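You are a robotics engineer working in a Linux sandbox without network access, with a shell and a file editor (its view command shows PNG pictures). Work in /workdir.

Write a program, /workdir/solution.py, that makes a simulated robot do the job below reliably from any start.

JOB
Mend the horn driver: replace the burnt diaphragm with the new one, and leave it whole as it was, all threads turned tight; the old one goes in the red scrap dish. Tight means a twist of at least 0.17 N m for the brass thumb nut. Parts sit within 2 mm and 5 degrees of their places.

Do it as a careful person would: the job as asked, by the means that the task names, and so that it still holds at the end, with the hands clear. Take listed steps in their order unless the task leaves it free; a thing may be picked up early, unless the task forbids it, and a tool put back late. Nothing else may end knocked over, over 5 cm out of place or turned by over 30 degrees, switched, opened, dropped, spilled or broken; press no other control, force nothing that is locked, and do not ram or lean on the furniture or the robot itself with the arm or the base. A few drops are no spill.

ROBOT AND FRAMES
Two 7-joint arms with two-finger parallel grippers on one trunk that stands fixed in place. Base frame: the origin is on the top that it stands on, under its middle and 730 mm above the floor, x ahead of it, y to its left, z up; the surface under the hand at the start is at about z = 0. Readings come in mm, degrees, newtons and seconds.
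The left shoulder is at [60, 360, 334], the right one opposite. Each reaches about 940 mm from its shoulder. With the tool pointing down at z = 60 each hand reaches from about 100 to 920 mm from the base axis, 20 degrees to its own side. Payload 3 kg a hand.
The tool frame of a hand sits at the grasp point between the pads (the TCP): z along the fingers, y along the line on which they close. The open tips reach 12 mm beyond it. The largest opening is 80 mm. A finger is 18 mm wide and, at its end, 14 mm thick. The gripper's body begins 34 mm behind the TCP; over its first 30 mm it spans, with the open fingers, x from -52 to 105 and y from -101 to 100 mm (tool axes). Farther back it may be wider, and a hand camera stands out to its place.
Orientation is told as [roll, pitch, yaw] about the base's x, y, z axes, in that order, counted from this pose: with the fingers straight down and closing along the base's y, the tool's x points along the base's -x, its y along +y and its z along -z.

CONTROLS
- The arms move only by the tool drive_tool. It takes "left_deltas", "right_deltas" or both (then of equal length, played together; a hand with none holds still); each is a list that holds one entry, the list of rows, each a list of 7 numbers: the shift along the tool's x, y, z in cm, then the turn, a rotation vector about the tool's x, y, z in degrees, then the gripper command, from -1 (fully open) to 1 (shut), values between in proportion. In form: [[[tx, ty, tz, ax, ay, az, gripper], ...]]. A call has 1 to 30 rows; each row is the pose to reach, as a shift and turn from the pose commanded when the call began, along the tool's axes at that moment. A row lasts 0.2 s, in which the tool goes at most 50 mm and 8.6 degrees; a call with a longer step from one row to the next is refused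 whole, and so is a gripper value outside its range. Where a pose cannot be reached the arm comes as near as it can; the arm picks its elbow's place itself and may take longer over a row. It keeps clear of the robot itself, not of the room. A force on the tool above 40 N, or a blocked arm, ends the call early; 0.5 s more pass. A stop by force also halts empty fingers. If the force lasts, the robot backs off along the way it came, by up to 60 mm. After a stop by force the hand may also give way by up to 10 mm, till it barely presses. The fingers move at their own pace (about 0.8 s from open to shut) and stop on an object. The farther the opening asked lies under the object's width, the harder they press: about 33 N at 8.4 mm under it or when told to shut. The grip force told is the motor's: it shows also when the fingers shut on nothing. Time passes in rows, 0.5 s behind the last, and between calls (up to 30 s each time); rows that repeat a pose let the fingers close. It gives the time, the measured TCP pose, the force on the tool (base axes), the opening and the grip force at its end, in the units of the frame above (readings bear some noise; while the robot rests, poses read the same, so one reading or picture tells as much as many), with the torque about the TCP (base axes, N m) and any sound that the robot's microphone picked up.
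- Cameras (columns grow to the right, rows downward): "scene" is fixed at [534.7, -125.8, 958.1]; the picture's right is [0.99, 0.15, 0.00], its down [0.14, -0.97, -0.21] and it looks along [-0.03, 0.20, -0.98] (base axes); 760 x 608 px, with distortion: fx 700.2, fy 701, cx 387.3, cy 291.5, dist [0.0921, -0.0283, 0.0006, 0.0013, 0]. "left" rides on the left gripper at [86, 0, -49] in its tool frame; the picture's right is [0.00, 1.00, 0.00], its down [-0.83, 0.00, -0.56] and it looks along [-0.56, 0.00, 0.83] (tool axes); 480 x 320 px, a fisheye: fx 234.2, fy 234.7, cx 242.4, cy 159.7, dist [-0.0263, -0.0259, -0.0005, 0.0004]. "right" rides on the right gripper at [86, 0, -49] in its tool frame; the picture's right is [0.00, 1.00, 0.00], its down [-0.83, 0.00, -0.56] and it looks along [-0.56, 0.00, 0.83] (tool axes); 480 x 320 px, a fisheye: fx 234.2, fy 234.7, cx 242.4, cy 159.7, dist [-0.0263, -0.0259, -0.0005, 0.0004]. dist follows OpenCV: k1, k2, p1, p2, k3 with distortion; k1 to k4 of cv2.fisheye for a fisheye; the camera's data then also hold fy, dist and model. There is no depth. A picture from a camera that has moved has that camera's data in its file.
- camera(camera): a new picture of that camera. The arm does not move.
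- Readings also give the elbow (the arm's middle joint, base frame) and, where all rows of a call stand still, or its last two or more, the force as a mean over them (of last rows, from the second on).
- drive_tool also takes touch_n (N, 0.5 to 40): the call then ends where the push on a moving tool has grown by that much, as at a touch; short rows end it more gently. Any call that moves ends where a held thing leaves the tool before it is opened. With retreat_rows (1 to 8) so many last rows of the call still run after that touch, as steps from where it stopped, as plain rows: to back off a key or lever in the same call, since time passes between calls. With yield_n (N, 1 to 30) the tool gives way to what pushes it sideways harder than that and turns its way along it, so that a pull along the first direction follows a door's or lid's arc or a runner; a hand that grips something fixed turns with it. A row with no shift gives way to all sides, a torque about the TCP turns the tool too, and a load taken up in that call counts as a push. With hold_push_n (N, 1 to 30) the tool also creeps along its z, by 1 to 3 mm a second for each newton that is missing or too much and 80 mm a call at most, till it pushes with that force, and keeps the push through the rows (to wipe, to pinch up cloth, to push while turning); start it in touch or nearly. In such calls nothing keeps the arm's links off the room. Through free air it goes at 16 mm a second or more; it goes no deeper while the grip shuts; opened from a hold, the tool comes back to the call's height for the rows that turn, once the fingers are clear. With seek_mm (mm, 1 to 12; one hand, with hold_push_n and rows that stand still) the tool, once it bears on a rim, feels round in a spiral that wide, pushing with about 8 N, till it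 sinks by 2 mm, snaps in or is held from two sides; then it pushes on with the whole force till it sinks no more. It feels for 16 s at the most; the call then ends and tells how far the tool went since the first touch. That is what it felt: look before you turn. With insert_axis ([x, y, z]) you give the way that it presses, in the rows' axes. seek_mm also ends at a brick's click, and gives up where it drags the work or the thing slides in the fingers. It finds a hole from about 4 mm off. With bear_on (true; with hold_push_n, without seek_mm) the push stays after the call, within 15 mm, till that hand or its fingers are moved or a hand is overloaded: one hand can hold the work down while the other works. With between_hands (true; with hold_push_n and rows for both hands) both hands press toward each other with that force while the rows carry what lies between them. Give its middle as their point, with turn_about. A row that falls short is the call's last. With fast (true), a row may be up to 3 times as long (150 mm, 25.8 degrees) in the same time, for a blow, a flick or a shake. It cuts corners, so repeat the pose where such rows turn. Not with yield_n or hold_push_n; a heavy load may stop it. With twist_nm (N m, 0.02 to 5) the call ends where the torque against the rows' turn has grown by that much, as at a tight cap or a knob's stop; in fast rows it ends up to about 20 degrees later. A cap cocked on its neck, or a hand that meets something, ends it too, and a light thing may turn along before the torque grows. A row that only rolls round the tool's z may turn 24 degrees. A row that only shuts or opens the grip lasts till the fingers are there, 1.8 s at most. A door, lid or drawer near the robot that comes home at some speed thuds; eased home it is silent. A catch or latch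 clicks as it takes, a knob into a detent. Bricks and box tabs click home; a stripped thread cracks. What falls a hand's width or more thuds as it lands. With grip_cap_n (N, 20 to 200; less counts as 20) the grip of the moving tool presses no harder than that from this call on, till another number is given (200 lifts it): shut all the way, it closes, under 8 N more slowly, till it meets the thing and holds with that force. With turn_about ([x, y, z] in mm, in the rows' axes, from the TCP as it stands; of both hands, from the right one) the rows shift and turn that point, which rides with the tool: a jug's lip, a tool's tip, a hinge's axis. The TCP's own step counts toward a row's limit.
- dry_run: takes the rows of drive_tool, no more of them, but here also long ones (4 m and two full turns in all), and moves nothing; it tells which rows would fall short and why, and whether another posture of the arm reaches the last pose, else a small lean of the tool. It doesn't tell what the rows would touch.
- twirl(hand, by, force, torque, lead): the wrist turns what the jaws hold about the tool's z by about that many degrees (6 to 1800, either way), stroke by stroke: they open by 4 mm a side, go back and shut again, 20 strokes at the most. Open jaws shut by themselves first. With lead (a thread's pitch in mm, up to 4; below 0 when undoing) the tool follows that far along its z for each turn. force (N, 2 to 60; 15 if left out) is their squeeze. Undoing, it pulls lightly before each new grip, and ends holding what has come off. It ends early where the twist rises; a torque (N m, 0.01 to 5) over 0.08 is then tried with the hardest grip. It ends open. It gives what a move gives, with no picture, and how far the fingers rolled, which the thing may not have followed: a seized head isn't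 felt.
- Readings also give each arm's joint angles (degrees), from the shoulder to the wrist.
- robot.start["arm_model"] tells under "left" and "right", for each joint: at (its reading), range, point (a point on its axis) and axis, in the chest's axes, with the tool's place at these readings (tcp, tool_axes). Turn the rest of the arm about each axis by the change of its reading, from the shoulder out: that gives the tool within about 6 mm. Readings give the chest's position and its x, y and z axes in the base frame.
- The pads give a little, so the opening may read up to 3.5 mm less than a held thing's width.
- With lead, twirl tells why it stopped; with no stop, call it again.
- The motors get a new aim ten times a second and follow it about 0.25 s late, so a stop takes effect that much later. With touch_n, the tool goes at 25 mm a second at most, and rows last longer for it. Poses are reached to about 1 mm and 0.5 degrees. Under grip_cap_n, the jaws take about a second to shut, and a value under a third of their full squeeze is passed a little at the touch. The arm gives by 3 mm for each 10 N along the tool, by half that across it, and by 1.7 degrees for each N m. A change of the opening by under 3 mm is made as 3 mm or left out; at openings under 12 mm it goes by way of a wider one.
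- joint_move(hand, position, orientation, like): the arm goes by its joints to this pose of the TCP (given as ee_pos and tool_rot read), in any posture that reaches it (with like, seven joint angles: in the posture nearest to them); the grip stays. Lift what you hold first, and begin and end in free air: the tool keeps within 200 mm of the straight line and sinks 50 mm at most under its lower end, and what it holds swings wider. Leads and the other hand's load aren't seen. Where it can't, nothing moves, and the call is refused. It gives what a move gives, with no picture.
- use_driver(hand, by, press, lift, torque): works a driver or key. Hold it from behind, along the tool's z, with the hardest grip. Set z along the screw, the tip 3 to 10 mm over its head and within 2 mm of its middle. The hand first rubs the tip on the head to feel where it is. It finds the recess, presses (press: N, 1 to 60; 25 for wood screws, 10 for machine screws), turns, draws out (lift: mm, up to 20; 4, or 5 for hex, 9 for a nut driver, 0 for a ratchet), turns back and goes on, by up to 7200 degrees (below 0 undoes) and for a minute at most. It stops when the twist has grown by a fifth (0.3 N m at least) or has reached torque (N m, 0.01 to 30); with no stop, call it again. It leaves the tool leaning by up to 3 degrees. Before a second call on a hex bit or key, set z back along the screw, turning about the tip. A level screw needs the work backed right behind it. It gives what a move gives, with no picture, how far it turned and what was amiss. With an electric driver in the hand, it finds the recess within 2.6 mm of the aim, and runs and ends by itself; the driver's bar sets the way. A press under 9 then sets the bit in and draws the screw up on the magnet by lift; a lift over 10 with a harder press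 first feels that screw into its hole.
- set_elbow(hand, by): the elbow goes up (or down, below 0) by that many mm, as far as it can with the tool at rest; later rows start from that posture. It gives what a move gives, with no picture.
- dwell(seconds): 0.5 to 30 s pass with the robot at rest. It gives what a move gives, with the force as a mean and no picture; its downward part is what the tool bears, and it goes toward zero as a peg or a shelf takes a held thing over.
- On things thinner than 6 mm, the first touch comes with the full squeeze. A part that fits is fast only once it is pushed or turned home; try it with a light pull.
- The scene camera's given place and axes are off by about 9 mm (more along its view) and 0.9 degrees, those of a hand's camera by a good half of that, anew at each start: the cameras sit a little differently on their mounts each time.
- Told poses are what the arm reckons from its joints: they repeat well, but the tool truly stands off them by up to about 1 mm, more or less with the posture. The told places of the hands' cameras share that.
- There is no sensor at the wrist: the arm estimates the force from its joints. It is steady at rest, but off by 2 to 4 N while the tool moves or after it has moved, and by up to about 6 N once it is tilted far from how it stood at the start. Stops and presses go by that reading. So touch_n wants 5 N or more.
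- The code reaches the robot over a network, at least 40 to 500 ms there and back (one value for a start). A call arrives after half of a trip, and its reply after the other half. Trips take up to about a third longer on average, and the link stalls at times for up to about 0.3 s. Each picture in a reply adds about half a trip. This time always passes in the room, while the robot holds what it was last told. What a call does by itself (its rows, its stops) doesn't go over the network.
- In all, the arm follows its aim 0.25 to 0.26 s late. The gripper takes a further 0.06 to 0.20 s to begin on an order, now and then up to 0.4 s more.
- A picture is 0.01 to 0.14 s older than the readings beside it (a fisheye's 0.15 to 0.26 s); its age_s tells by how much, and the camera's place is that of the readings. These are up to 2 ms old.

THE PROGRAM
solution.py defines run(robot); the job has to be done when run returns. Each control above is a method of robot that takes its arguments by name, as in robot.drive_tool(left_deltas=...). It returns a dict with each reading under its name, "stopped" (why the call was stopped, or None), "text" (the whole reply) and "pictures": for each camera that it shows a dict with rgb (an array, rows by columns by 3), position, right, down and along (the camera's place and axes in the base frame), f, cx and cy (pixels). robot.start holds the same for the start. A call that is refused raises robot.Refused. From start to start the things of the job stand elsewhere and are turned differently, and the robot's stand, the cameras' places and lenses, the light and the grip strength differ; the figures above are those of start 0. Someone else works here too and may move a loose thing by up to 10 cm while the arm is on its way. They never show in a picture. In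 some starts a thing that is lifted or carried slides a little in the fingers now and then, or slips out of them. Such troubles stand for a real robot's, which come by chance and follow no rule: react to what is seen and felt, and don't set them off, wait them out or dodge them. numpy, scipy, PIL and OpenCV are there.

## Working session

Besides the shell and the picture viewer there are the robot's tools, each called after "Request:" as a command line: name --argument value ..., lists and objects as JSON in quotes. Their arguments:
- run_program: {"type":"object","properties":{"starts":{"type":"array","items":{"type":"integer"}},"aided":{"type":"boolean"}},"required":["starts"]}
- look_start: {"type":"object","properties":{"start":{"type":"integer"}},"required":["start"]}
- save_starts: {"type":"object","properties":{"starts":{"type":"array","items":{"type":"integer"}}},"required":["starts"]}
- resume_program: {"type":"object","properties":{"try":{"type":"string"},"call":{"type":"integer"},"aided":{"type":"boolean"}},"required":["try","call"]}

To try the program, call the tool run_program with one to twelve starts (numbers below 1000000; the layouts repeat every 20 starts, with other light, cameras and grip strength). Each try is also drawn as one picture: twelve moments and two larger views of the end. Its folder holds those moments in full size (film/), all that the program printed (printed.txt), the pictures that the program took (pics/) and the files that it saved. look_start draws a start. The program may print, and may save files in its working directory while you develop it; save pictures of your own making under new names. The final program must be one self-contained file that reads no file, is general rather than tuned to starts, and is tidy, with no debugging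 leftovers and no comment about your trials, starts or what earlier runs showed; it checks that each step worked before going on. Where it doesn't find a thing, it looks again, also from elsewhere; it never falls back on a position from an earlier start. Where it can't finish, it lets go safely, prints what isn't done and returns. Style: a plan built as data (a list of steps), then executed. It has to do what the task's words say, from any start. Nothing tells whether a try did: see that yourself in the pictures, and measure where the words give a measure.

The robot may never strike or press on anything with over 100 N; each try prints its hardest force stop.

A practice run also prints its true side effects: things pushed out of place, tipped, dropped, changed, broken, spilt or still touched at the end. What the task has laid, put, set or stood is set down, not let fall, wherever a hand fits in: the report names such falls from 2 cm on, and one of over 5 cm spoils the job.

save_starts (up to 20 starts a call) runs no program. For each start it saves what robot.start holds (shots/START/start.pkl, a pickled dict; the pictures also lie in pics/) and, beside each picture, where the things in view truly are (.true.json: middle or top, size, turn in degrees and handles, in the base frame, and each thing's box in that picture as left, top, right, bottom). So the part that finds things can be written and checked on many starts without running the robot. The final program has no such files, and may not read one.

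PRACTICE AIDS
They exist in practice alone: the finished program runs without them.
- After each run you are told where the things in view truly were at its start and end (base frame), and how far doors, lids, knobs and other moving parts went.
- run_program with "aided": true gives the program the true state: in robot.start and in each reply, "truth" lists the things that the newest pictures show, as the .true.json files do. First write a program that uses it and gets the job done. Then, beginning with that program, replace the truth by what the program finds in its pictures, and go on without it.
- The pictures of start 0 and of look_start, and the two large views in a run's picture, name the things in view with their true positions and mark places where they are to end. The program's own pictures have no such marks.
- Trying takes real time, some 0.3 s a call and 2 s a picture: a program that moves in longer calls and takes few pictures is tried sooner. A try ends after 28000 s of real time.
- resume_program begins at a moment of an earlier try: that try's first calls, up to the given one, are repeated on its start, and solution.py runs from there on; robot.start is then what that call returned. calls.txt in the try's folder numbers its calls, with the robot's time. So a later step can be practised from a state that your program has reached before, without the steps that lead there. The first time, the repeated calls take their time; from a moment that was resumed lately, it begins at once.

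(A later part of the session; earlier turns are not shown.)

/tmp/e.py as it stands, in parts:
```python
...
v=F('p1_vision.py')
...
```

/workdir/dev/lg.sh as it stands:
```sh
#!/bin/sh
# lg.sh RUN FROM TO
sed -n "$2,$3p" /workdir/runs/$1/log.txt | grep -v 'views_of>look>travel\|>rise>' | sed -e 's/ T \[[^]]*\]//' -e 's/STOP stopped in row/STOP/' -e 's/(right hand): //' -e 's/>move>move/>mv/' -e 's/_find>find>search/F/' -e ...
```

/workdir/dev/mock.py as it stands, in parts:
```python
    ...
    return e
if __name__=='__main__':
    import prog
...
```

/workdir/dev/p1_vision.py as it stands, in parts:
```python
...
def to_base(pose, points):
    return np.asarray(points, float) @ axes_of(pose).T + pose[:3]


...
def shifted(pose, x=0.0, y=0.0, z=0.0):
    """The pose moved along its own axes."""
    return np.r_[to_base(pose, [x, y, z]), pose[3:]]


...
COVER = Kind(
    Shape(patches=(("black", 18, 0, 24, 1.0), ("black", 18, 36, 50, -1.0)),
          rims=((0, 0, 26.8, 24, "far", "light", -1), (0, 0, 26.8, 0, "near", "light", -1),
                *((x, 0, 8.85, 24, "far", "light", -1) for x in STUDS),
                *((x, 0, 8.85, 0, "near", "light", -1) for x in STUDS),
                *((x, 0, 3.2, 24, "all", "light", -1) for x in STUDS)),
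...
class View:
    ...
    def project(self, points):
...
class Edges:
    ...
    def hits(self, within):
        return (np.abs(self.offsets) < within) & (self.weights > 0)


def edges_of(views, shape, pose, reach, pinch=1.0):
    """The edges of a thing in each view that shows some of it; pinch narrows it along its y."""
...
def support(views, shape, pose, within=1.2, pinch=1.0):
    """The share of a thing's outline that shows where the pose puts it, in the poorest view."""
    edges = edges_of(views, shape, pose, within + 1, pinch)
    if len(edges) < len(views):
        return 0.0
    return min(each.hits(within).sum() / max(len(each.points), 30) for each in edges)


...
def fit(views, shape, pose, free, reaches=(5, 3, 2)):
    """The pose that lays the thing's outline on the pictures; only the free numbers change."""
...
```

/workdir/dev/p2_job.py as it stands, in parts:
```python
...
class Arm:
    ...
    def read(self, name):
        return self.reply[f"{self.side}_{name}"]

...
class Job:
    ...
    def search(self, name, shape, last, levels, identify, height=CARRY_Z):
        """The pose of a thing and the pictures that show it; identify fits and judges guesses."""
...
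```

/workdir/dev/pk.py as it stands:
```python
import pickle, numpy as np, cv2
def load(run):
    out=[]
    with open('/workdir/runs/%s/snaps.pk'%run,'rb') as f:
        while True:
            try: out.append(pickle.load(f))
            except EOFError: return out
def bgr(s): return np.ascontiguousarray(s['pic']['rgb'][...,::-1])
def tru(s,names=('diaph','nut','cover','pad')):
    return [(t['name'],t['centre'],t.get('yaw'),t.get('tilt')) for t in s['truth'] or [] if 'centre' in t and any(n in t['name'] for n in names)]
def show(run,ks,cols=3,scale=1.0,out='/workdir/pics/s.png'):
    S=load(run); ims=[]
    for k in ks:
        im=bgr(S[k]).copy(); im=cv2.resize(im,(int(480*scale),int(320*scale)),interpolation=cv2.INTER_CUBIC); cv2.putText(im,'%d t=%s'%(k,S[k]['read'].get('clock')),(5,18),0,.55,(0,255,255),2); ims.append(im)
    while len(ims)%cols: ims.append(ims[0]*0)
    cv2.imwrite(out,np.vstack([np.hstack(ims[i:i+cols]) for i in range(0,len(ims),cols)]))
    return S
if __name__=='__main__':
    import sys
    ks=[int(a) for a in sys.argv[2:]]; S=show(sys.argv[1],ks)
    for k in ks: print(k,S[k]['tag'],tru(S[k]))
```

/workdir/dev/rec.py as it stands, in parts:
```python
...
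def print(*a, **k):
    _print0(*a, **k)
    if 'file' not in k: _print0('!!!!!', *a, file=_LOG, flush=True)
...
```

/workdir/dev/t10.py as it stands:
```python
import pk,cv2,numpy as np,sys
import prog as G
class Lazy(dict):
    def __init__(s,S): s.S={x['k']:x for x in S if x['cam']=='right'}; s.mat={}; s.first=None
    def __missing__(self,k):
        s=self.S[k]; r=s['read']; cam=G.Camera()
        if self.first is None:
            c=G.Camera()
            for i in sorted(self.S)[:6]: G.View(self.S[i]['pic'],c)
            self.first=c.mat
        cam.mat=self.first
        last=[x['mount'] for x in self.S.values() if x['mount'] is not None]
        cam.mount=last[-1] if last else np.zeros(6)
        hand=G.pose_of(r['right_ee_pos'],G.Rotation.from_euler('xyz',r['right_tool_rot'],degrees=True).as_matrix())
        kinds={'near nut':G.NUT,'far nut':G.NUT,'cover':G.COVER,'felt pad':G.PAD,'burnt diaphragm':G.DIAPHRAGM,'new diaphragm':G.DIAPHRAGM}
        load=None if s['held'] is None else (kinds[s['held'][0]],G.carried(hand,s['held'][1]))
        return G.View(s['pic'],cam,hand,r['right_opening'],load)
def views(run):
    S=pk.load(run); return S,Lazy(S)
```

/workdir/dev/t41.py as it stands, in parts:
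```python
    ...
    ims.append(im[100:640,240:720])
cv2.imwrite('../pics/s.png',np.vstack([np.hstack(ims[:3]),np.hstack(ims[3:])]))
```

```bash
cd /workdir/dev; awk '/===== seat cover/,0' ../runs/020_start72/log.txt | cut -c1-250 | head -90
```

```text
===== seat cover real 2630
230 t 585.9 seat>_find>find>search>views_of>look>travel>move>move 17  [256.9, -43.5, 135.0] [0.1, 0.0, 164.8] F [-0.3, 0.3, 2.1] T [0.3, -0.22, -0.04] op 79.7 0.0 j [161, 8, 25, -112]  
231 PIC 51 seat>_find>find>search>views_of>look>snap
232 t 590.8 seat>_find>find>search>views_of>look>travel>move>move 17  [307.4, -29.9, 135.0] [-0.3, 0.1, 44.8] F [-0.8, -0.7, 0.6] T [0.13, -0.15, -0.17] op 79.7 0.0 j [154, 0, 26, 9]  
233 PIC 52 seat>_find>find>search>views_of>look>snap
    FOUND s=0.93 c=1.00 cover  [285.2, -51.0, 9.6, 44.8, 0.0, 0.0]
234 t 593.6 seat>take_squarely>take>reach_for>travel>move>move 2  [285.2, -50.1, 134.8] [-0.2, 0.1, 44.7] F [-0.6, 0.7, 0.2] T [0.15, -0.12, -0.15] op 69.6 0.0 j [159, 7, 25, 5]  
235 t 597.9 seat>take_squarely>take>reach_for>travel>move>move 17 {'touch_n': 10} [285.1, -50.7, 55.5] [-0.2, 0.1, 44.7] F [-0.3, 0.4, 1.9] T [0.1, -0.12, -0.03] op 69.6 0.1 j [157, -27, 12, 29]  
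236 PIC 53 seat>take_squarely>take>reach_for>snap
237 t 600.8 seat>take_squarely>take>reach_for>move>move 7 {'touch_n': 8} [285.7, -50.3, 33.1] [-0.2, 0.2, 44.7] F [-1.6, -0.9, 2.1] T [0.16, -0.17, 0.12] op 69.6 0.1 j [155, -34, 9, 34]  
238 t 602.9 seat>take_squarely>take>reach_for>move>move 6 {'touch_n': 6} [285.1, -50.0, 27.7] [-0.2, 0.2, 44.7] F [-0.6, 1.1, 2.1] T [-0.03, -0.08, 0.07] op 69.6 0.1 j [154, -35, 8, 35]  
239 t 604.2 seat>take_squarely>take>reach_for>settle>move 2  [285.4, -51.5, 27.8] [-0.2, 0.2, 44.7] F [-1.3, 0.0, 1.6] T [0.0, -0.14, 0.03] op 69.6 0.0 j [155, -35, 8, 35]  
240 t 605.5 seat>take_squarely>take>reach_for>settle>move 2  [285.3, -51.5, 27.8] [-0.2, 0.2, 44.7] F [-1.3, 0.0, 1.6] T [0.01, -0.12, 0.05] op 69.6 0.1 j [155, -35, 8, 35]  
    REACHED cover  [285.3, -51.0, 9.6, 44.8, 0.0, 0.0]
241 t 607.4 seat>take_squarely>take>jaws 1 {'grip_cap_n': 21.0} [285.3, -51.5, 27.7] [-0.2, 0.2, 44.7] F [-1.3, 0.0, 1.8] T [0.04, -0.13, 0.03] op 54.0 20.6 j [155, -35, 8, 35]  
242 t 609.1 seat>take_squarely>take>move>move 4 {'touch_n': 15} [285.4, -51.6, 35.2] [-0.2, 0.2, 44.7] F [-1.4, 0.5, 0.3] T [0.09, -0.14, -0.16] op 54.0 20.4 j [155, -33, 9, 34]  
243 t 611.6 seat>take_squarely>take>rise>move>move 8  [285.0, -50.7, 135.3] [-0.1, 0.1, 44.7] F [-1.4, 0.0, 0.9] T [0.08, -0.16, -0.29] op 54.0 20.4 j [159, 8, 25, 4]  
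244 t 616.1 seat>find_driver>search>views_of>look>travel>move>move 17  [387.8, 16.1, 134.7] [0.2, 0.2, 164.9] F [0.0, 0.1, 0.0] T [0.07, -0.03, 0.14] op 54.0 20.7 j [137, -16, 32, -104]  
245 PIC 54 seat>find_driver>search>views_of>look>snap
246 t 619.1 seat>find_driver>search>views_of>look>travel>move>move 17  [413.2, 22.7, 134.8] [0.1, -0.1, 105.4] F [-0.7, 0.8, 1.1] T [-0.13, -0.31, 0.01] op 41.9 0.1 j [133, -13, 33, -49] STOP stopped in row 8 (right hand): the held thing left the too
!!!!! seat cover: the cover slipped out of the fingers
247 t 620.5 recover>jaws 1  [413.0, 22.9, 134.7] [0.1, -0.1, 105.5] F [-2.1, 0.2, 0.7] T [-0.03, -0.43, -0.03] op 54.0 0.1 j [133, -13, 33, -49]  
248 t 623.3 seat>park>_find>find>search>views_of>look>travel>move>move 9  [383.9, 30.5, 135.0] [-0.1, 0.2, 165.0] F [-0.4, 1.3, 1.3] T [0.04, -0.18, -0.04] op 79.9 0.0 j [136, -18, 33, -102]  
249 PIC 55 seat>park>_find>find>search>views_of>look>snap
250 t 628.2 seat>park>_find>find>search>views_of>look>travel>move>move 17  [434.8, 44.1, 135.1] [0.1, 0.1, 44.9] F [-1.6, -0.2, 1.4] T [0.11, -0.17, -0.09] op 79.9 0.0 j [127, -9, 36, 8]  
251 PIC 56 seat>park>_find>find>search>views_of>look>snap
252 t 648.8 seat>park>_find>find>search>likely_places>look>travel>move>move 5  [416.5, 8.3, 230.1] [0.1, 0.1, 44.9] F [-0.9, 0.9, 0.5] T [0.05, -0.08, 0.03] op 79.9 0.1 j [132, -1, 46, 2]  
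253 PIC 57 seat>park>_find>find>search>likely_places>look>snap
254 t 653.9 seat>park>_find>find>search>views_of>look>travel>move>move 17  [253.5, 50.6, 135.3] [0.0, 0.2, 165.2] F [-1.4, 0.6, 2.0] T [0.05, -0.36, 0.09] op 79.9 0.0 j [146, -7, 28, -95]  
255 PIC 58 seat>park>_find>find>search>views_of>look>snap
256 t 658.8 seat>park>_find>find>search>views_of>look>travel>move>move 17  [304.2, 63.0, 134.7] [0.0, 0.1, 45.1] F [-1.3, 0.5, 0.9] T [0.03, -0.18, -0.06] op 79.9 0.1 j [140, -6, 31, 19]  
257 PIC 59 seat>park>_find>find>search>views_of>look>snap
    FOUND s=0.54 c=0.96 cover  [280.3, 36.6, -2.3, 91.4, -2.1, 5.6]
258 t 691.6 seat>park>take>reach_for>travel>move>move 7  [281.6, 37.0, 134.9] [-0.1, -0.1, 91.2] F [-1.0, 0.3, 1.1] T [0.08, -0.08, -0.12] op 70.0 0.0 j [146, -5, 28, -27]  
259 t 696.6 seat>park>take>reach_for>travel>move>move 20 {'touch_n': 10} [281.5, 36.9, 41.8] [-0.1, -0.1, 91.2] F [0.7, 0.9, 1.0] T [-0.05, -0.01, -0.2] op 70.0 0.1 j [144, -18, 15, -17]  
260 PIC 60 seat>park>take>reach_for>snap
261 t 699.6 seat>park>take>reach_for>move>move 7 {'touch_n': 8} [280.9, 37.1, 21.2] [-0.2, -0.1, 91.7] F [-1.9, 1.1, 4.0] T [-0.05, -0.32, -0.06] op 69.9 0.1 j [143, -20, 13, -16]  
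262 t 700.9 seat>park>take>reach_for>move>move 6 {'touch_n': 6} [281.1, 36.7, 21.2] [-0.2, -0.1, 91.6] F [-1.3, -1.0, 3.1] T [0.05, -0.34, -0.13] op 70.0 0.0 j [143, -20, 13, -16] STOP stopped in row 2 (right hand): the force on the tool changed by a
!!!!! seat cover: the fingers met something on the way to the cover
263 t 702.2 recover>jaws 1  [281.1, 36.9, 21.2] [-0.1, -0.1, 91.6] F [-1.3, -0.3, 2.1] T [0.08, -0.28, -0.11] op 79.9 0.0 j [143, -20, 13, -16]  
264 t 704.9 recover>rise>move>move 9  [281.6, 37.4, 135.3] [-0.2, -0.1, 91.6] F [-0.6, 0.2, 1.1] T [0.1, -0.1, -0.19] op 79.9 0.0 j [146, -5, 28, -27]  
265 t 708.0 seat>park>_find>find>search>views_of>look>travel>move>move 11  [252.5, 44.9, 135.1] [0.2, -0.2, 165.2] F [-0.7, 0.7, 2.6] T [0.01, -0.2, -0.07] op 79.9 0.0 j [147, -5, 28, -97]  
266 PIC 61 seat>park>_find>find>search>views_of>look>snap
267 t 712.9 seat>park>_find>find>search>views_of>look>travel>move>move 17  [302.5, 58.0, 134.9] [0.3, 0.2, 44.9] F [-1.1, 0.3, 1.8] T [0.0, -0.17, -0.06] op 79.9 0.0 j [141, -5, 30, 18]  
268 PIC 62 seat>park>_find>find>search>views_of>look>snap
    FOUND s=0.48 c=0.98 cover  [281.3, 37.3, -2.5, 92.8, 0.0, 0.0]
269 t 746.1 seat>park>take>reach_for>travel>move>move 9  [281.9, 42.7, 135.1] [0.2, 10.1, 92.9] F [-1.3, 0.3, 0.2] T [0.14, -0.25, -0.06] op 70.0 0.0 j [139, -13, 42, -21]  
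270 t 751.2 seat>park>take>reach_for>travel>move>move 20 {'touch_n': 10} [281.9, 42.4, 44.3] [0.2, 10.1, 92.9] F [-0.7, 0.1, 2.7] T [0.23, -0.1, -0.01] op 70.0 0.1 j [137, -22, 31, -14]  
271 PIC 63 seat>park>take>reach_for>snap
272 t 754.1 seat>park>take>reach_for>move>move 7 {'touch_n': 8} [281.3, 38.9, 22.6] [0.1, 10.1, 93.3] F [-2.5, -0.2, 3.7] T [0.18, -0.27, 0.07] op 69.9 0.0 j [137, -24, 28, -12]  
273 t 755.6 seat>park>take>reach_for>move>move 5 {'touch_n': 6} [281.7, 38.8, 22.7] [0.1, 10.1, 93.2] F [-1.0, -0.4, 3.3] T [0.12, -0.21, -0.01] op 70.0 0.3 j [137, -24, 28, -12] STOP stopped in row 3 (right hand): the force on the tool changed by as
!!!!! seat cover: the fingers met something on the way to the cover
274 t 757.1 recover>jaws 1  [281.7, 38.8, 22.7] [0.2, 10.1, 93.2] F [-1.3, -1.0, 2.8] T [0.2, -0.21, 0.02] op 79.9 0.1 j [137, -24, 28, -12]  
275 t 759.8 recover>rise>move>move 9  [281.6, 39.1, 134.9] [0.2, 10.1, 93.2] F [-1.3, -0.2, 1.2] T [0.06, -0.3, -0.14] op 79.9 0.0 j [139, -12, 42, -22]  
276 t 763.1 seat>park>_find>find>search>views_of>look>travel>move>move 12  [252.5, 45.2, 134.7] [-0.1, 0.1, 165.0] F [-1.0, -0.3, 0.3] T [0.28, -0.12, -0.19] op 79.9 0.1 j [148, -6, 28, -96]  
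277 PIC 64 seat>park>_find>find>search>views_of>look>snap
278 t 768.0 seat>park>_find>find>search>views_of>look>travel>move>move 17  [302.6, 58.9, 134.7] [0.1, 0.1, 44.8] F [-1.9, 1.8, 1.7] T [-0.06, -0.19, -0.16] op 79.9 0.0 j [141, -5, 30, 19]  
279 PIC 65 seat>park>_find>find>search>views_of>look>snap
    FOUND s=0.57 c=0.97 cover  [276.9, 41.4, -1.9, 99.2, 5.8, 16.7]
280 t 801.1 seat>park>take>reach_for>travel>move>move 8  [280.0, 40.7, 135.3] [-0.1, 0.0, 99.1] F [-1.6, 0.2, 1.1] T [0.12, -0.18, -0.1] op 70.0 0.0 j [146, -5, 28, -34]  
281 t 806.0 seat>park>take>reach_for>travel>move>move 20 {'touch_n': 10} [280.1, 40.3, 39.9] [0.0, 0.0, 99.0] F [-1.2, -1.0, 2.3] T [0.18, -0.28, -0.07] op 70.0 0.0 j [143, -18, 15, -25]  
282 t 807.1 seat>park>take>reach_for>travel>move>move 1 {'touch_n': 10} [280.2, 40.3, 40.0] [-0.1, 0.0, 99.0] F [-1.3, -1.0, 2.3] T [0.18, -0.29, -0.09] op 70.0 0.1 j [144, -18, 15, -25]  
283 PIC 66 seat>park>take>reach_for>snap
284 t 810.0 seat>park>take>reach_for>move>move 7 {'touch_n': 8} [280.1, 40.5, 21.4] [0.0, 0.0, 99.5] F [-1.5, 0.4, 2.3] T [0.02, -0.23, -0.05] op 70.0 0.1 j [142, -20, 13, -24] STOP stopped in row 7 (right hand): the force on the tool passed its limi
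285 t 811.5 seat>park>take>reach_for>move>move 8 {'touch_n': 6} [280.4, 40.5, 21.3] [-0.1, 0.0, 99.5] F [-1.3, -0.4, 2.3] T [0.09, -0.29, -0.14] op 70.0 0.2 j [142, -20, 13, -24] STOP stopped in row 3 (right hand): the force on the tool changed by as
!!!!! seat cover: the fingers met something on the way to the cover
286 t 812.7 recover>jaws 1  [280.4, 40.5, 21.3] [-0.1, 0.0, 99.5] F [-1.4, -0.2, 1.7] T [0.08, -0.26, -0.14] op 79.9 0.0 j [142, -20, 13, -24]  
287 t 815.4 recover>rise>move>move 9  [280.5, 40.8, 134.8] [-0.1, 0.0, 99.5] F [-1.7, -0.2, 1.4] T [0.19, -0.29, -0.27] op 79.9 0.2 j [146, -5, 28, -35]  
288 t 818.4 seat>park>_find>find>search>views_of>look>travel>move>move 10  [247.9, 49.4, 134.6] [-0.1, 0.2, 165.1] F [-1.9, -0.3, 1.6] T [0.25, -0.26, -0.13] op 79.9 0.1 j [147, -6, 28, -95]  
289 PIC 67 seat>park>_find>find>search>views_of>look>snap
290 t 823.3 seat>park>_find>find>search>views_of>look>travel>move>move 17  [297.9, 62.7, 134.8] [0.2, 0.2, 44.8] F [0.2, 0.0, 2.2] T [-0.03, -0.17, -0.06] op 79.9 0.0 j [140, -5, 30, 19]  
291 PIC 68 seat>park>_find>find>search>views_of>look>snap
    FOUND s=0.53 c=0.97 cover  [281.5, 39.7, -1.4, 97.1, 0.0, 0.0]
292 t 857.0 seat>park>take>reach_for>travel>move>move 11  [279.8, 49.2, 134.9] [0.3, 20.1, 97.1] F [-2.1, 0.0, 0.9] T [0.28, -0.4, -0.03] op 70.0 0.0 j [131, -19, 55, -18]  
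293 t 861.9 seat>park>take>reach_for>travel>move>move 20 {'touch_n': 10} [279.9, 49.6, 44.9] [0.3, 20.1, 97.0] F [-1.1, 0.0, 2.0] T [0.2, -0.13, 0.15] op 70.0 0.1 j [130, -25, 45, -13]  
294 PIC 69 seat>park>take>reach_for>snap
295 t 864.9 seat>park>take>reach_for>move>move 7 {'touch_n': 8} [280.8, 41.9, 24.4] [0.3, 20.1, 97.0] F [-0.5, 0.0, 2.0] T [0.28, -0.08, 0.09] op 70.0 0.0 j [130, -27, 42, -12]  
296 t 866.4 seat>park>take>reach_for>move>move 5 {'touch_n': 6} [281.4, 41.9, 23.7] [0.2, 20.1, 97.0] F [-0.7, 0.0, 2.8] T [0.31, -0.17, 0.12] op 70.0 0.1 j [130, -27, 42, -12] STOP stopped in row 3 (right hand): the force on the tool changed by as m
!!!!! seat cover: the fingers met something on the way to the cover
297 t 867.7 recover>jaws 1  [281.4, 41.9, 23.7] [0.2, 20.1, 96.9] F [-1.0, -0.1, 4.0] T [0.32, -0.23, 0.12] op 79.9 0.1 j [130, -27, 42, -12]  
298 t 870.4 recover>rise>move>move 9  [281.0, 41.7, 135.4] [0.2, 20.1, 97.0] F [-1.0, 0.0, 0.9] T [0.3, -0.3, -0.18] op 79.9 0.0 j [132, -18, 54, -19]  
299 t 873.9 seat>park>_find>find>search>views_of>look>travel>move>move 13  [252.2, 47.9, 134.8] [-0.2, 0.1, 165.0] F [-1.5, -0.2, 2.0] T [0.19, -0.11, -0.07] op 79.9 0.1 j [147, -6, 28, -96]  
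300 PIC 70 seat>park>_find>find>search>views_of>look>snap
301 t 878.8 seat>park>_find>find>search>views_of>look>travel>move>move 17  [302.5, 60.7, 134.8] [-0.1, -0.3, 45.1] F [-0.6, 0.1, 2.0] T [0.04, -0.01, -0.05] op 79.9 0.0 j [140, -5, 30, 19]  
302 PIC 71 seat>park>_find>find>search>views_of>look>snap
    FOUND s=0.57 c=0.98 cover  [277.5, 41.2, -2.2, 99.3, 5.5, 14.7]
303 t 911.9 seat>park>take>reach_for>travel>move>move 8  [279.7, 40.1, 134.9] [0.1, 0.0, 99.5] F [-1.8, 0.3, 0.8] T [0.22, -0.07, -0.09] op 69.2 0.0 j [146, -5, 29, -35]  
304 t 916.8 seat>park>take>reach_for>travel>move>move 20 {'touch_n': 10} [279.9, 40.0, 40.2] [0.1, 0.0, 99.4] F [-2.6, -0.4, 1.2] T [0.14, -0.43, 0.06] op 69.2 0.2 j [144, -17, 16, -26]  
305 t 917.9 seat>park>take>reach_for>travel>move>move 1 {'touch_n': 10} [280.0, 40.0, 40.3] [0.1, 0.0, 99.4] F [-2.5, -0.4, 1.3] T [0.11, -0.44, 0.06] op 69.2 0.2 j [144, -17, 16, -26]  
306 PIC 72 seat>park>take>reach_for>snap
```

```bash
cd /workdir/dev; python pk.py 020_start72 57 58 59 60 61 62; python - <<'E'
import pk
pk.show('020_start68',[22,23,24,25,27,28],out='/workdir/pics/s2.png')
E
```

```text
57 seat>park>_find>find>search>likely_places>look>snap []
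58 seat>park>_find>find>search>views_of>look>snap []
59 seat>park>_find>find>search>views_of>look>snap []
60 seat>park>take>reach_for>snap []
61 seat>park>_find>find>search>views_of>look>snap []
62 seat>park>_find>find>search>views_of>look>snap []
```

View /workdir/pics/s.png

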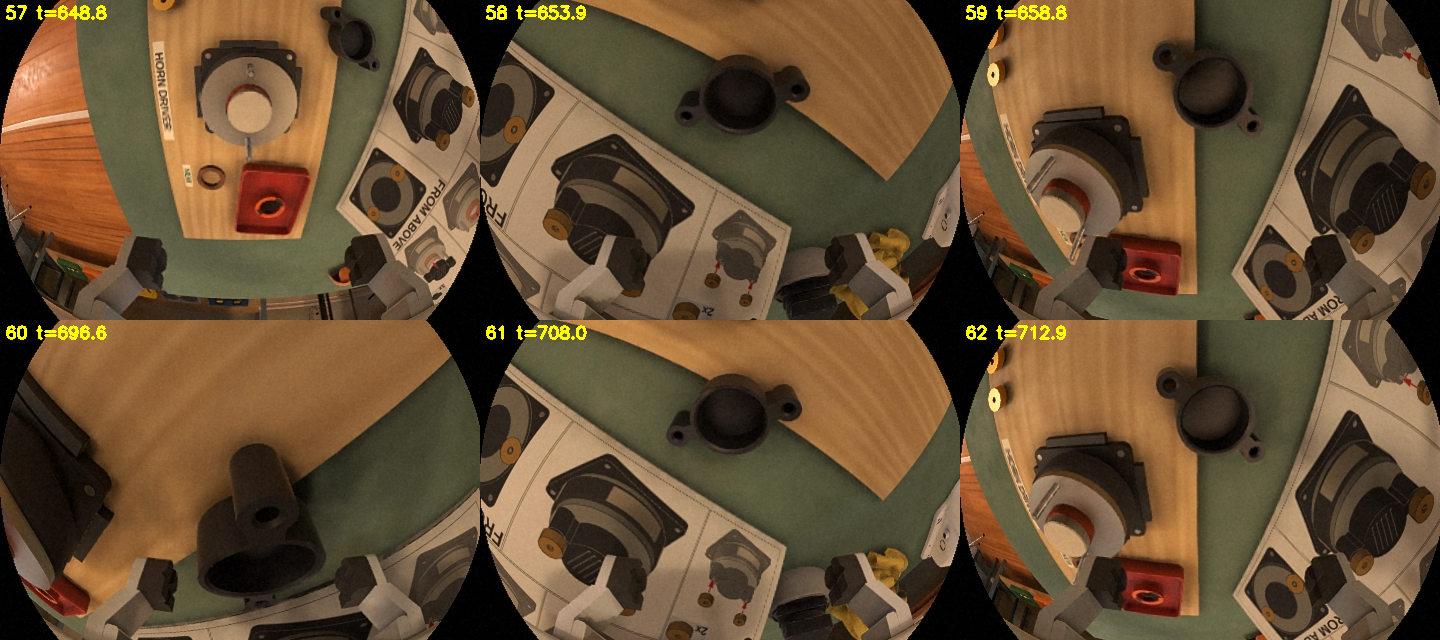

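View /workdir/pics/s2.png

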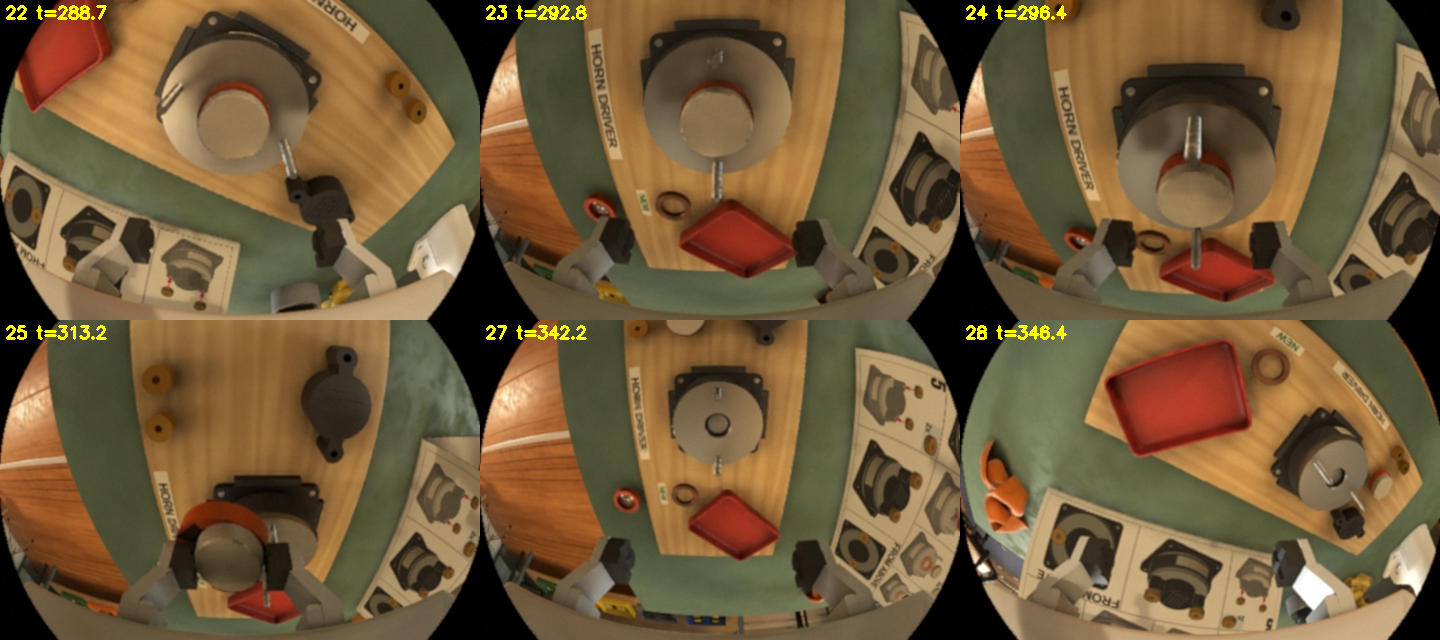

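```bash
cd /workdir/dev; for r in ../runs/013_* ../runs/018_* ../runs/020_*; do echo -n "$(basename $r) "; awk '/===== park felt pad/,/===== scrap/' $r/log.txt | grep -B2 -m1 'take>jaws' | python -c "
import sys,re,numpy as np
L=sys.stdin.read().split('\n')
if len(L)<3: print(); sys.exit()
def P(l): 
    a=re.findall(r'\[([^\]]*)\]',l); return [np.array(eval(x)) for x in a]
t=lambda l: float(l.split()[2])
a,b=P(L[0]),P(L[2]); print('z',a[0][2],'padz',P(L[1])[0][2],'d',(b[0]-a[0]).round(1),'F',b[2],'dt',round(t(L[2])-t(L[0]),1),re.search(r'op \S+ \S+',L[2]).group(0))
"; done
```

```text
013_start56 z 78.7 padz 63.5 d [0.  0.  0.2] F [-0.5  1.3  4.4] dt 2.0 op 30.2 15.6
013_start57 z 79.4 padz 63.8 d [0.  0.2 0.1] F [-1.3 -0.9  3.4] dt 2.3 op 28.1 17.9
013_start58 z 79.2 padz 63.6 d [ 0.  -0.3  0.7] F [3.2 1.  1.7] dt 2.2 op 28.1 18.1
013_start59 z 78.7 padz 63.5 d [0.  0.1 0.2] F [ 1.3 -1.4  0.8] dt 2.6 op 28.8 18.5
013_start60 z 79.2 padz 63.4 d [0.  0.  0.3] F [ 0.1 -1.4 -1.3] dt 2.5 op 28.4 20.8
013_start61 z 78.4 padz 62.8 d [0.1 0.1 0.4] F [-1.5  0.4  0.3] dt 2.5 op 28.8 18.1
013_start62 z 78.8 padz 63.5 d [0.  0.  0.2] F [-0.1 -0.2  1.2] dt 2.6 op 28.0 20.9
013_start63 z 78.3 padz 63.1 d [0.  0.  0.2] F [-0.8  1.3  0.2] dt 1.5 op 32.2 10.6
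013_start64 z 78.2 padz 63.1 d [ 0.8 -0.3  0.3] F [0.2 1.5 1.9] dt 1.9 op 32.6 11.9
013_start65 z 78.8 padz 63.4 d [0.2 0.1 0.1] F [-1.7  1.6  1.5] dt 1.9 op 31.3 13.6
013_start66 z 78.8 padz 63.4 d [0.  0.1 0.2] F [ 0.1  0.1 -0.6] dt 2.6 op 28.1 18.2
013_start70 z 78.9 padz 63.6 d [0.  0.1 0.3] F [0.2 1.2 3.3] dt 1.6 op 31.5 10.0
018_start20 z 78.7 padz 63.7 d [0.  0.1 0.1] F [ 0.4 -1.6  1.1] dt 1.6 op 34.2 7.5
018_start21 z 78.8 padz 63.6 d [0.  0.  0.2] F [ 0.4 -0.4  0.7] dt 2.8 op 29.4 18.3
018_start22 z 79.6 padz 63.4 d [0.3 0.  0.1] F [0.1 1.  0.4] dt 2.8 op 28.4 17.9
018_start23 z 78.7 padz 63.0 d [-0.1 -0.1  0.2] F [-1.4 -0.5  1.1] dt 1.7 op 33.5 9.0
018_start24 z 79.1 padz 63.0 d [-0.2 -0.2  0.1] F [ 2.3 -0.5 -0.3] dt 2.6 op 29.4 20.6
018_start25 z 79.7 padz 63.5 d [0.  0.  0.1] F [-1.5 -0.9  1. ] dt 2.2 op 29.6 16.8
018_start26 
018_start27 z 79.0 padz 63.6 d [0.  0.  0.1] F [-0.3  0.1  2.5] dt 2.4 op 29.4 17.0
018_start28 z 78.6 padz 63.4 d [0.  0.1 0.3] F [-0.8 -1.   1.7] dt 2.2 op 29.9 16.8
018_start29 z 80.1 padz 64.4 d [0.2 0.1 0.2] F [ 0.7 -1.4  3.5] dt 1.8 op 31.5 11.0
018_start30 z 79.1 padz 63.4 d [-0.1  0.1  0.1] F [ 0.4 -0.5  0.8] dt 2.5 op 28.4 18.2
018_start31 z 78.9 padz 63.8 d [1.  0.4 0.2] F [-1.2  0.8 -1.1] dt 2.5 op 28.7 18.7
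020_start67 z 79.0 padz 63.4 d [0.1 0.  0.2] F [0.1 0.2 0.9] dt 1.8 op 30.2 14.6
020_start68 z 78.1 padz 63.3 d [-1.7  1.9  0.9] F [-5.9  5.   1.7] dt 5.6 op 32.6 16.9
020_start69 z 78.9 padz 63.7 d [0.  0.  0.2] F [ 1.5 -2.3  0.3] dt 2.3 op 30.1 17.7
020_start71 z 79.1 padz 63.7 d [-0.1  0.   0.4] F [ 0.8  0.5 -0.7] dt 2.6 op 28.7 18.4
020_start72 z 79.1 padz 63.6 d [0.1 0.  0.4] F [-0.5  0.6  1.6] dt 2.3 op 28.7 15.5
020_start73 z 78.8 padz 63.7 d [-0.1  0.1  0. ] F [1.4 1.2 0. ] dt 2.3 op 30.4 19.9
020_start74 z 79.7 padz 63.7 d [ 0.  -0.1  0.2] F [0.2 0.7 0. ] dt 1.6 op 32.3 11.5
020_start75 z 78.4 padz 63.5 d [0.  0.1 0.1] F [ 0.3 -2.6  1.5] dt 1.5 op 32.3 11.2
020_start76 z 79.4 padz 63.7 d [0.1 0.  0.1] F [-1.2  0.3  0.9] dt 2.2 op 29.6 18.8
020_start77 z 79.2 padz 63.1 d [0.2 0.1 0.2] F [-0.6  0.6  4. ] dt 2.0 op 31.4 12.1
020_start78 z 79.3 padz 63.5 d [0.9 0.1 0.1] F [-0.5 -0.6  0.6] dt 2.5 op 29.0 18.1
020_start86 z 79.5 padz 63.3 d [0.  0.  0.3] F [ 0.5 -1.4  1.1] dt 2.6 op 27.9 18.4
```

```bash
cd /workdir/dev; grep -n '!!!!!' ../runs/020_start{67,71,75,77,78,86}/log.txt | cut -c1-150; n=$(grep -n 'did not get hold' ../runs/020_start71/log.txt | head -1 | cut -d: -f1); ./lg.sh 020_start71 $((n-14)) $((n+95)) 215
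```

```text
../runs/020_start67/log.txt:214:!!!!! seat new diaphragm: the new diaphragm slipped out of the fingers
../runs/020_start67/log.txt:233:!!!!! seat new diaphragm: the new diaphragm slipped out of the fingers
../runs/020_start67/log.txt:527:!!!!! The horn driver is mended.
../runs/020_start71/log.txt:240:!!!!! seat felt pad: the fingers did not get hold of the felt pad
../runs/020_start71/log.txt:335:!!!!! centre felt pad: the felt pad lies off the middle
../runs/020_start71/log.txt:569:!!!!! The horn driver is mended.
../runs/020_start75/log.txt:283:!!!!! seat cover: the cover is no longer where it was
../runs/020_start75/log.txt:535:!!!!! The horn driver is mended.
../runs/020_start77/log.txt:83:!!!!! park far nut: the far nut slipped out of the fingers
../runs/020_start77/log.txt:235:!!!!! seat new diaphragm: the new diaphragm does not go into its place
../runs/020_start77/log.txt:469:!!!!! seat far nut: the far nut is no longer where it was
../runs/020_start77/log.txt:562:!!!!! The horn driver is mended.
../runs/020_start78/log.txt:472:!!!!! The horn driver is mended.
../runs/020_start86/log.txt:466:!!!!! The horn driver is mended.
===== seat felt pad real 2285
197 PIC 41 seat>F>views_of>look>snap
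199 PIC 42 seat>F>views_of>look>snap
    FOUND s=0.94 c=1.00 felt pad  [351.3, -101.6, 9.7, 45.0, 0.0, 0.0]
200 t 498.0 seat>take_squarely>take>reach_for>travel>mv 2  [351.4, -102.4, 135.2] [0.0, -0.2, 45.3] F [2.1, 0.4, 1.0] op 60.4 0.0 j [158, 5, 25, -8]  
201 t 502.5 seat>take_squarely>take>reach_for>travel>mv 18 {t10} [351.0, -101.9, 52.7] [0.0, -0.2, 45.3] F [0.5, 0.3, -0.7] op 56.8 0.1 j [156, -25, 11, 15]  
202 PIC 43 seat>take_squarely>take>reach_for>snap
203 t 505.2 seat>take_squarely>take>reach_for>mv 7 {t8} [351.0, -101.9, 31.3] [0.0, -0.3, 45.3] F [0.5, 0.6, -0.8] op 56.8 0.1 j [154, -33, 9, 21]  
204 t 507.3 seat>take_squarely>take>reach_for>mv 6 {t6} [351.3, -102.2, 25.3] [0.0, -0.2, 45.3] F [0.8, 1.0, -0.9] op 56.8 0.1 j [154, -34, 8, 22]  
205 t 508.5 seat>take_squarely>take>reach_for>settle>move 2  [351.3, -101.2, 25.4] [0.0, -0.2, 45.3] F [0.5, 0.5, -1.0] op 56.8 0.0 j [154, -34, 8, 22]  
    REACHED felt pad  [351.3, -101.6, 9.7, 45.0, 0.0, 0.0]
206 t 511.8 seat>take_squarely>take>jaws 1 {g21.0} [351.3, -101.2, 25.2] [-0.1, -0.2, 45.3] F [0.6, 0.4, -0.9] op 0.0 0.0 j [154, -34, 8, 22]  
!!!!! seat felt pad: the fingers did not get hold of the felt pad
207 t 513.0 recover>jaws 1  [351.4, -101.3, 25.2] [-0.1, -0.2, 45.3] F [0.6, 0.5, -0.9] op 11.9 0.1 j [153, -34, 8, 22]  
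210 PIC 44 seat>F>views_of>look>snap
212 PIC 45 seat>F>views_of>look>snap
    FOUND s=0.70 c=1.00 felt pad  [286.9, -147.0, 6.2, 45.0, -8.3, 21.4]
213 t 529.1 seat>take_squarely>take>reach_for>travel>mv 6  [294.4, -142.5, 135.5] [-2.4, 3.0, 15.1] F [0.5, -0.4, 0.3] op 56.1 0.1 j [168, 16, 30, 17]  
214 t 533.5 seat>take_squarely>take>reach_for>travel>mv 18 {t10} [294.0, -142.7, 50.3] [-2.5, 3.0, 15.2] F [2.2, 0.5, 0.6] op 56.1 0.1 j [165, -28, 11, 48]  
215 PIC 46 seat>take_squarely>take>reach_for>snap
216 t 536.4 seat>take_squarely>take>reach_for>mv 7 {t8} [293.1, -144.0, 28.4] [-2.5, 3.0, 15.2] F [0.6, 1.2, 0.3] op 56.1 0.0 j [163, -40, 8, 57]  
217 t 538.4 seat>take_squarely>take>reach_for>mv 6 {t6} [293.2, -144.2, 23.2] [-2.4, 3.0, 15.2] F [-0.6, 0.1, 1.0] op 56.1 0.1 j [162, -42, 7, 59]  
    REACHED felt pad  [286.8, -147.0, 6.2, 45.0, -8.3, 21.4]
218 t 540.3 seat>take_squarely>take>jaws 1 {g21.0} [293.0, -144.5, 22.9] [-2.4, 3.1, 15.3] F [-0.4, 0.3, 0.0] op 34.3 6.9 j [162, -42, 7, 58]  
219 t 541.9 seat>take_squarely>take>mv 4 {t15} [293.0, -144.6, 30.6] [-2.4, 3.1, 15.3] F [-0.6, 0.3, 0.0] op 28.7 19.0 j [163, -39, 8, 56]  
221 t 547.8 seat>take_squarely>lay_aside>bare_places>look_before>look>travel>mv 13  [343.6, -72.2, 134.6] [0.2, -0.2, 104.6] F [0.4, -1.8, -0.6] op 28.7 19.9 j [156, 2, 26, -61]  
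222 PIC 47 seat>take_squarely>lay_aside>bare_places>look_before>look>snap
223 t 551.6 seat>take_squarely>lay_aside>set_down>travel>suit_elbow set_elbow right [343.8, -72.0, 135.0] [0.3, 0.0, 104.9] op 28.7 j [-38.9, -56.1, 91.6, 148.9, 72.0, 60.9, -107.5] None
224 t 553.3 seat>take_squarely>lay_aside>set_down>travel>mv 4  [351.9, -100.9, 135.3] [0.2, -19.6, 104.7] F [1.3, 0.9, -2.2] op 28.7 20.0 j [155, 85, 62, -127]  
225 t 558.1 seat>take_squarely>lay_aside>set_down>travel>mv 20 {t10} [351.4, -101.3, 44.6] [0.2, -19.5, 104.7] F [1.3, 1.4, 0.4] op 28.7 19.4 j [151, 100, 59, -137]  
226 t 563.0 seat>take_squarely>lay_aside>set_down>mv 20 {t6} [351.3, -101.6, 28.6] [0.2, -19.5, 104.7] F [0.7, 1.2, -0.1] op 28.7 20.0 j [150, 103, 59, -139] STOP 20 touch
227 t 564.2 seat>take_squarely>lay_aside>set_down>release>jaws 1  [351.3, -101.6, 28.5] [0.2, -19.5, 104.7] F [1.1, 1.4, -0.8] op 51.8 0.0 j [150, 103, 59, -139]  
228 t 566.0 seat>take_squarely>lay_aside>set_down>release>mv 5  [353.0, -109.6, 50.9] [0.2, -19.5, 104.7] F [0.9, 0.8, 0.1] op 51.8 0.1 j [152, 99, 59, -138]  
229 t 567.9 seat>take_squarely>lay_aside>set_down>release>jaws 1 {g21.0} [353.1, -109.5, 50.7] [0.2, -19.5, 104.7] F [0.9, 0.8, 0.1] op 28.7 0.0 j [152, 99, 59, -138]  
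232 PIC 48 seat>take_squarely>F>views_of>look>snap
235 PIC 49 seat>take_squarely>F>views_of>look>snap
    FOUND s=0.94 c=1.00 felt pad  [349.6, -98.9, 9.7, 105.0, 0.0, 0.0]
236 t 582.2 seat>take_squarely>take>reach_for>travel>mv 2  [350.0, -99.7, 134.8] [0.0, -0.2, 45.1] F [1.2, 1.5, 0.2] op 60.1 0.0 j [154, 53, 39, -40]  
237 t 586.6 seat>take_squarely>take>reach_for>travel>mv 18 {t10} [349.6, -99.2, 53.0] [0.1, -0.2, 45.1] F [1.0, -0.3, -0.6] op 56.1 0.1 j [150, 69, 30, -52]  
238 PIC 50 seat>take_squarely>take>reach_for>snap
239 t 589.4 seat>take_squarely>take>reach_for>mv 7 {t8} [349.3, -99.0, 31.1] [0.1, -0.2, 45.1] F [0.3, 0.7, -0.8] op 56.1 0.1 j [148, 75, 30, -56]  
240 t 591.5 seat>take_squarely>take>reach_for>mv 6 {t6} [349.5, -99.1, 25.3] [0.1, -0.2, 45.1] F [0.9, -0.2, -1.1] op 56.1 0.1 j [148, 77, 30, -57]  
    REACHED felt pad  [349.3, -99.0, 9.7, 105.0, 0.0, 0.0]
241 t 593.9 seat>take_squarely>take>jaws 1 {g21.0} [349.3, -99.1, 25.5] [0.1, -0.2, 45.1] F [1.0, -0.3, -1.3] op 29.4 19.1 j [148, 77, 30, -56]  
242 t 595.5 seat>take_squarely>take>mv 4 {t15} [349.6, -99.2, 32.9] [0.1, -0.2, 45.1] F [2.0, -0.4, -2.2] op 29.0 17.5 j [148, 75, 30, -55]  
245 PIC 51 seat>find_driver>search>views_of>look>snap
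247 PIC 52 seat>find_driver>search>views_of>look>snap
    DRIVER [416.3, 6.4, 0.7, 45.0, 0.0, 0.0] None mount [-1.4, -2.3, 4.7, -0.2, -0.6, 0.4]
248 PIC 53 seat>measure_slide>snap
    HOLD [0.0, 0.0, -15.8, 0.0, 0.0, 0.2]
    HELD felt pad  [437.4, 27.3, 119.3, 45.3, -0.1, 0.2]
249 t 609.6 seat>travel>mv 2  [415.6, 6.3, 135.3] [0.1, 0.0, 45.4] F [0.7, 0.2, -0.7] op 29.0 18.3 j [132, 52, 47, -35]  
250 t 612.5 seat>travel>mv 10 {t10} [416.5, 6.0, 94.7] [0.1, 0.0, 45.3] F [0.3, 0.2, -0.6] op 29.0 18.4 j [131, 58, 44, -38]  
251 t 614.7 seat>mv 7 {t6} [416.5, 6.2, 86.9] [0.1, 0.0, 45.3] F [0.7, -0.1, -1.2] op 29.0 18.2 j [130, 59, 44, -39]  
252 t 617.2 seat>mv 11 {t6} [416.6, 6.5, 80.7] [0.1, 0.0, 45.3] F [0.9, 0.6, 0.0] op 29.0 18.7 j [130, 60, 43, -39] STOP 8 touch
253 t 618.7 seat>release>jaws 1  [416.6, 6.5, 80.6] [0.1, 0.0, 45.3] F [1.0, 0.8, -0.5] op 51.8 0.1 j [130, 60, 43, -39]  
254 t 620.5 seat>release>mv 5  [416.4, 5.7, 104.5] [0.1, 0.0, 45.3] F [1.7, -0.3, -1.0] op 51.8 0.0 j [131, 56, 45, -37]  
255 t 622.4 seat>release>jaws 1 {g21.0} [416.5, 5.7, 104.3] [0.1, 0.0, 45.3] F [1.7, -0.3, -1.2] op 28.1 0.0 j [131, 56, 45, -37]  
258 PIC 54 seat>F>views_of>look>snap
260 PIC 55 seat>F>views_of>look>snap
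    PADOFF [1.3, 0.4]
    DRIVER [416.2, 6.4, 0.7, 45.0, 0.0, 0.0] None mount [-1.4, -2.3, 4.7, -0.2, -0.6, 0.4]
    FOUND s=0.94 c=1.00 felt pad  [417.6, 6.8, 63.7, 45.0, 0.0, 0.0]
===== centre felt pad real 2812
262 PIC 56 centre>seat>F>views_of>look>snap
264 PIC 57 centre>seat>F>views_of>look>snap
    PADOFF [1.2, 0.3]
    DRIVER [416.3, 6.4, 0.7, 44.9, 0.0, 0.0] None mount [-1.4, -2.3, 4.7, -0.2, -0.6, 0.4]
    FOUND s=0.92 c=1.00 felt pad  [417.5, 6.7, 63.7, 44.9, 0.0, 0.0]
265 t 645.6 centre>travel>mv 7  [415.4, 6.3, 134.8] [0.0, -0.3, 89.9] F [1.2, 0.8, -0.6] op 52.1 0.1 j [133, 45, 42, -75]  
266 t 648.8 centre>travel>mv 12 {t10} [415.9, 6.4, 80.6] [0.0, -0.3, 89.8] F [0.8, 1.6, -0.3] op 52.1 0.0 j [131, 54, 39, -80]  
267 t 650.1 centre>settle>move 2  [415.9, 6.4, 80.7] [0.0, -0.3, 89.8] F [0.8, 1.5, -0.3] op 52.1 0.0 j [131, 54, 39, -80]  
268 t 651.3 centre>settle>move 2  [416.9, 6.2, 80.6] [0.0, -0.3, 89.8] F [1.0, 0.9, 0.0] op 52.1 0.1 j [131, 54, 39, -80]  
269 t 653.0 centre>jaws 1 {g21.0} [416.9, 6.1, 80.6] [0.0, -0.3, 89.8] F [1.0, 1.0, 0.0] op 37.3 1.8 j [131, 54, 39, -80]  
270 t 654.2 centre>jaws 1  [416.9, 6.1, 80.5] [0.0, -0.3, 89.8] F [1.1, 1.0, 0.1] op 52.5 0.1 j [131, 54, 39, -80]  
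272 t 659.5 centre>travel>mv 13  [416.8, 6.1, 134.9] [0.3, -0.2, -0.2] F [0.8, -0.3, -1.5] op 52.5 0.0 j [131, 60, 53, 6]  
273 t 662.8 centre>travel>mv 12 {t10} [417.1, 6.2, 80.3] [0.3, -0.2, -0.1] F [2.1, 0.0, -1.3] op 52.5 0.1 j [130, 67, 49, 3]  
274 t 664.0 centre>settle>move 2  [415.9, 6.2, 80.5] [0.3, -0.2, -0.1] F [2.5, 0.3, -1.5] op 52.5 0.1 j [130, 67, 49, 3]  
275 t 665.3 centre>settle>move 2  [415.9, 6.2, 80.4] [0.3, -0.2, -0.1] F [2.5, 0.3, -1.4] op 52.5 0.1 j [130, 67, 49, 3]  
276 t 666.9 centre>jaws 1 {g21.0} [415.9, 6.2, 80.4] [0.3, -0.2, -0.1] F [2.5, 0.4, -1.5] op 38.0 1.6 j [130, 67, 49, 3]  
277 t 668.2 centre>jaws 1  [415.9, 6.2, 80.3] [0.3, -0.2, -0.1] F [2.6, 0.3, -1.4] op 51.8 0.0 j [130, 67, 49, 3]  
281 PIC 58 centre>F>views_of>look>snap
283 PIC 59 centre>F>views_of>look>snap
    PADOFF [1.9, -0.7]
    DRIVER [416.2, 6.4, 0.7, 45.0, 0.0, 0.0] None mount [-1.4, -2.3, 4.7, -0.2, -0.6, 0.4]
    FOUND s=0.84 c=1.00 felt pad  [418.1, 5.7, 63.7, 45.0, 0.0, 0.0]
!!!!! centre felt pad: the felt pad lies off the middle
```

```bash
cd /workdir/dev; grep -n 'set_elbow' ../runs/020_*/log.txt | cut -c1-260; cat > t44.py <<'E'
import t10,pk,cv2,sys,time,numpy as np,prog as G
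np.set_printoptions(precision=1,suppress=True,linewidth=170)
def overlay(v,shape,pose,scale=3,size=150):
    c=v.project(G.to_base(pose,(0,0,10))).astype(int); im=np.ascontiguousarray(v.picture['rgb'][...,::-1])
    im=(255*(im/255.)**0.6).astype(np.uint8)
    im=cv2.copyMakeBorder(im,size,size,size,size,0)[c[1]+size//2:c[1]+size//2+size,c[0]+size//2:c[0]+size//2+size]
    im=cv2.resize(im,None,fx=scale,fy=scale,interpolation=cv2.INTER_CUBIC)
    for e in G.edges_of([v],shape,pose,2.2):
        px=v.project(G.to_base(pose,e.points)); 
        for p,h in zip(px,e.hits(1.2)):
            q=((p-c+size//2+.5)*scale).astype(int); cv2.circle(im,tuple(int(a) for a in q),1,(0,255,0) if h else (0,0,255),-1)
    return im
if __name__=='__main__':
    S,V=t10.views('020_start72'); vs=[V[58],V[59]]; sh=G.COVER.shape
    p0=np.array([280.3,36.6,-2.3,91.4,-2.1,5.6]); best=[]
    for lx in (-12,0,12):
      for ly in (-12,0,12):
        p=G.shifted(np.array([281,38,19,93,lx,ly],float),z=-12); p=G.fit(vs,sh,p,(0,1,2,3,4,5)); best.append((G.support(vs,sh,p),p)); print(best[-1])
    p1=max(best,key=lambda b:b[0])[1]
    cv2.imwrite('../pics/s.png',np.vstack([np.hstack([overlay(v,sh,p) for v in vs+[V[60]]]) for p in (p0,p1)]))
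E
python t44.py
```

```text
../runs/020_start71/log.txt:259:223 t 551.6 seat>take_squarely>lay_aside>set_down>travel>suit_elbow set_elbow right [343.8, -72.0, 135.0] [0.3, 0.0, 104.9] op 28.7 j [-38.9, -56.1, 91.6, 148.9, 72.0, 60.9, -107.5] None
../runs/020_start71/log.txt:269:233 t 575.7 seat>take_squarely>_find>find>search>views_of>look>travel>suit_elbow set_elbow right [323.0, -94.4, 135.0] [-0.2, 0.0, 165.2] op 79.9 j [-17.7, -13.4, 69.1, 160.0, 28.2, 27.5, -139.7] None
../runs/020_start77/log.txt:103:90 t 253.6 park>lay_aside>set_down>travel>suit_elbow set_elbow right [423.7, -118.1, 135.3] [0.2, -0.1, 45.3] op 24.4 j [-56.8, 58.8, 86.1, 143.2, -72.7, 63.1, 35.8] None
../runs/020_start77/log.txt:114:100 t 278.4 park>_find>find>search>views_of>look>travel>suit_elbow set_elbow right [387.8, 13.3, 134.7] [0.1, 0.0, 164.9] op 79.9 j [19.5, 12.5, 28.2, 137.9, -11.2, 31.7, -108.2] None
(np.float64(0.4789915966386555), array([282.1,  36.3,   6.8,  94.1,  -7.9,  -5.6]))
(np.float64(0.4789915966386555), array([282.1,  36.4,   6.8,  94.1,  -7.9,  -5.7]))
(np.float64(0.4789915966386555), array([282.1,  36.4,   6.8,  94.1,  -7.9,  -5.7]))
(np.float64(0.5126050420168067), array([282.1,  36.4,   6.8,  93.9,  -7.6,  -5.7]))
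(np.float64(0.4957983193277311), array([282.1,  36.4,   6.8,  94. ,  -7.8,  -5.6]))
(np.float64(0.5042016806722689), array([282.1,  36.3,   6.9,  94.1,  -7.9,  -5.7]))
(np.float64(0.45), array([281.7,  36.5,   5.8,  93.1,  -5.2,  -5.2]))
(np.float64(0.4666666666666667), array([281.8,  36.6,   6.2,  93. ,  -5.1,  -5.1]))
(np.float64(0.475), array([281.7,  36.6,   6. ,  92.9,  -5.3,  -4.8]))
```

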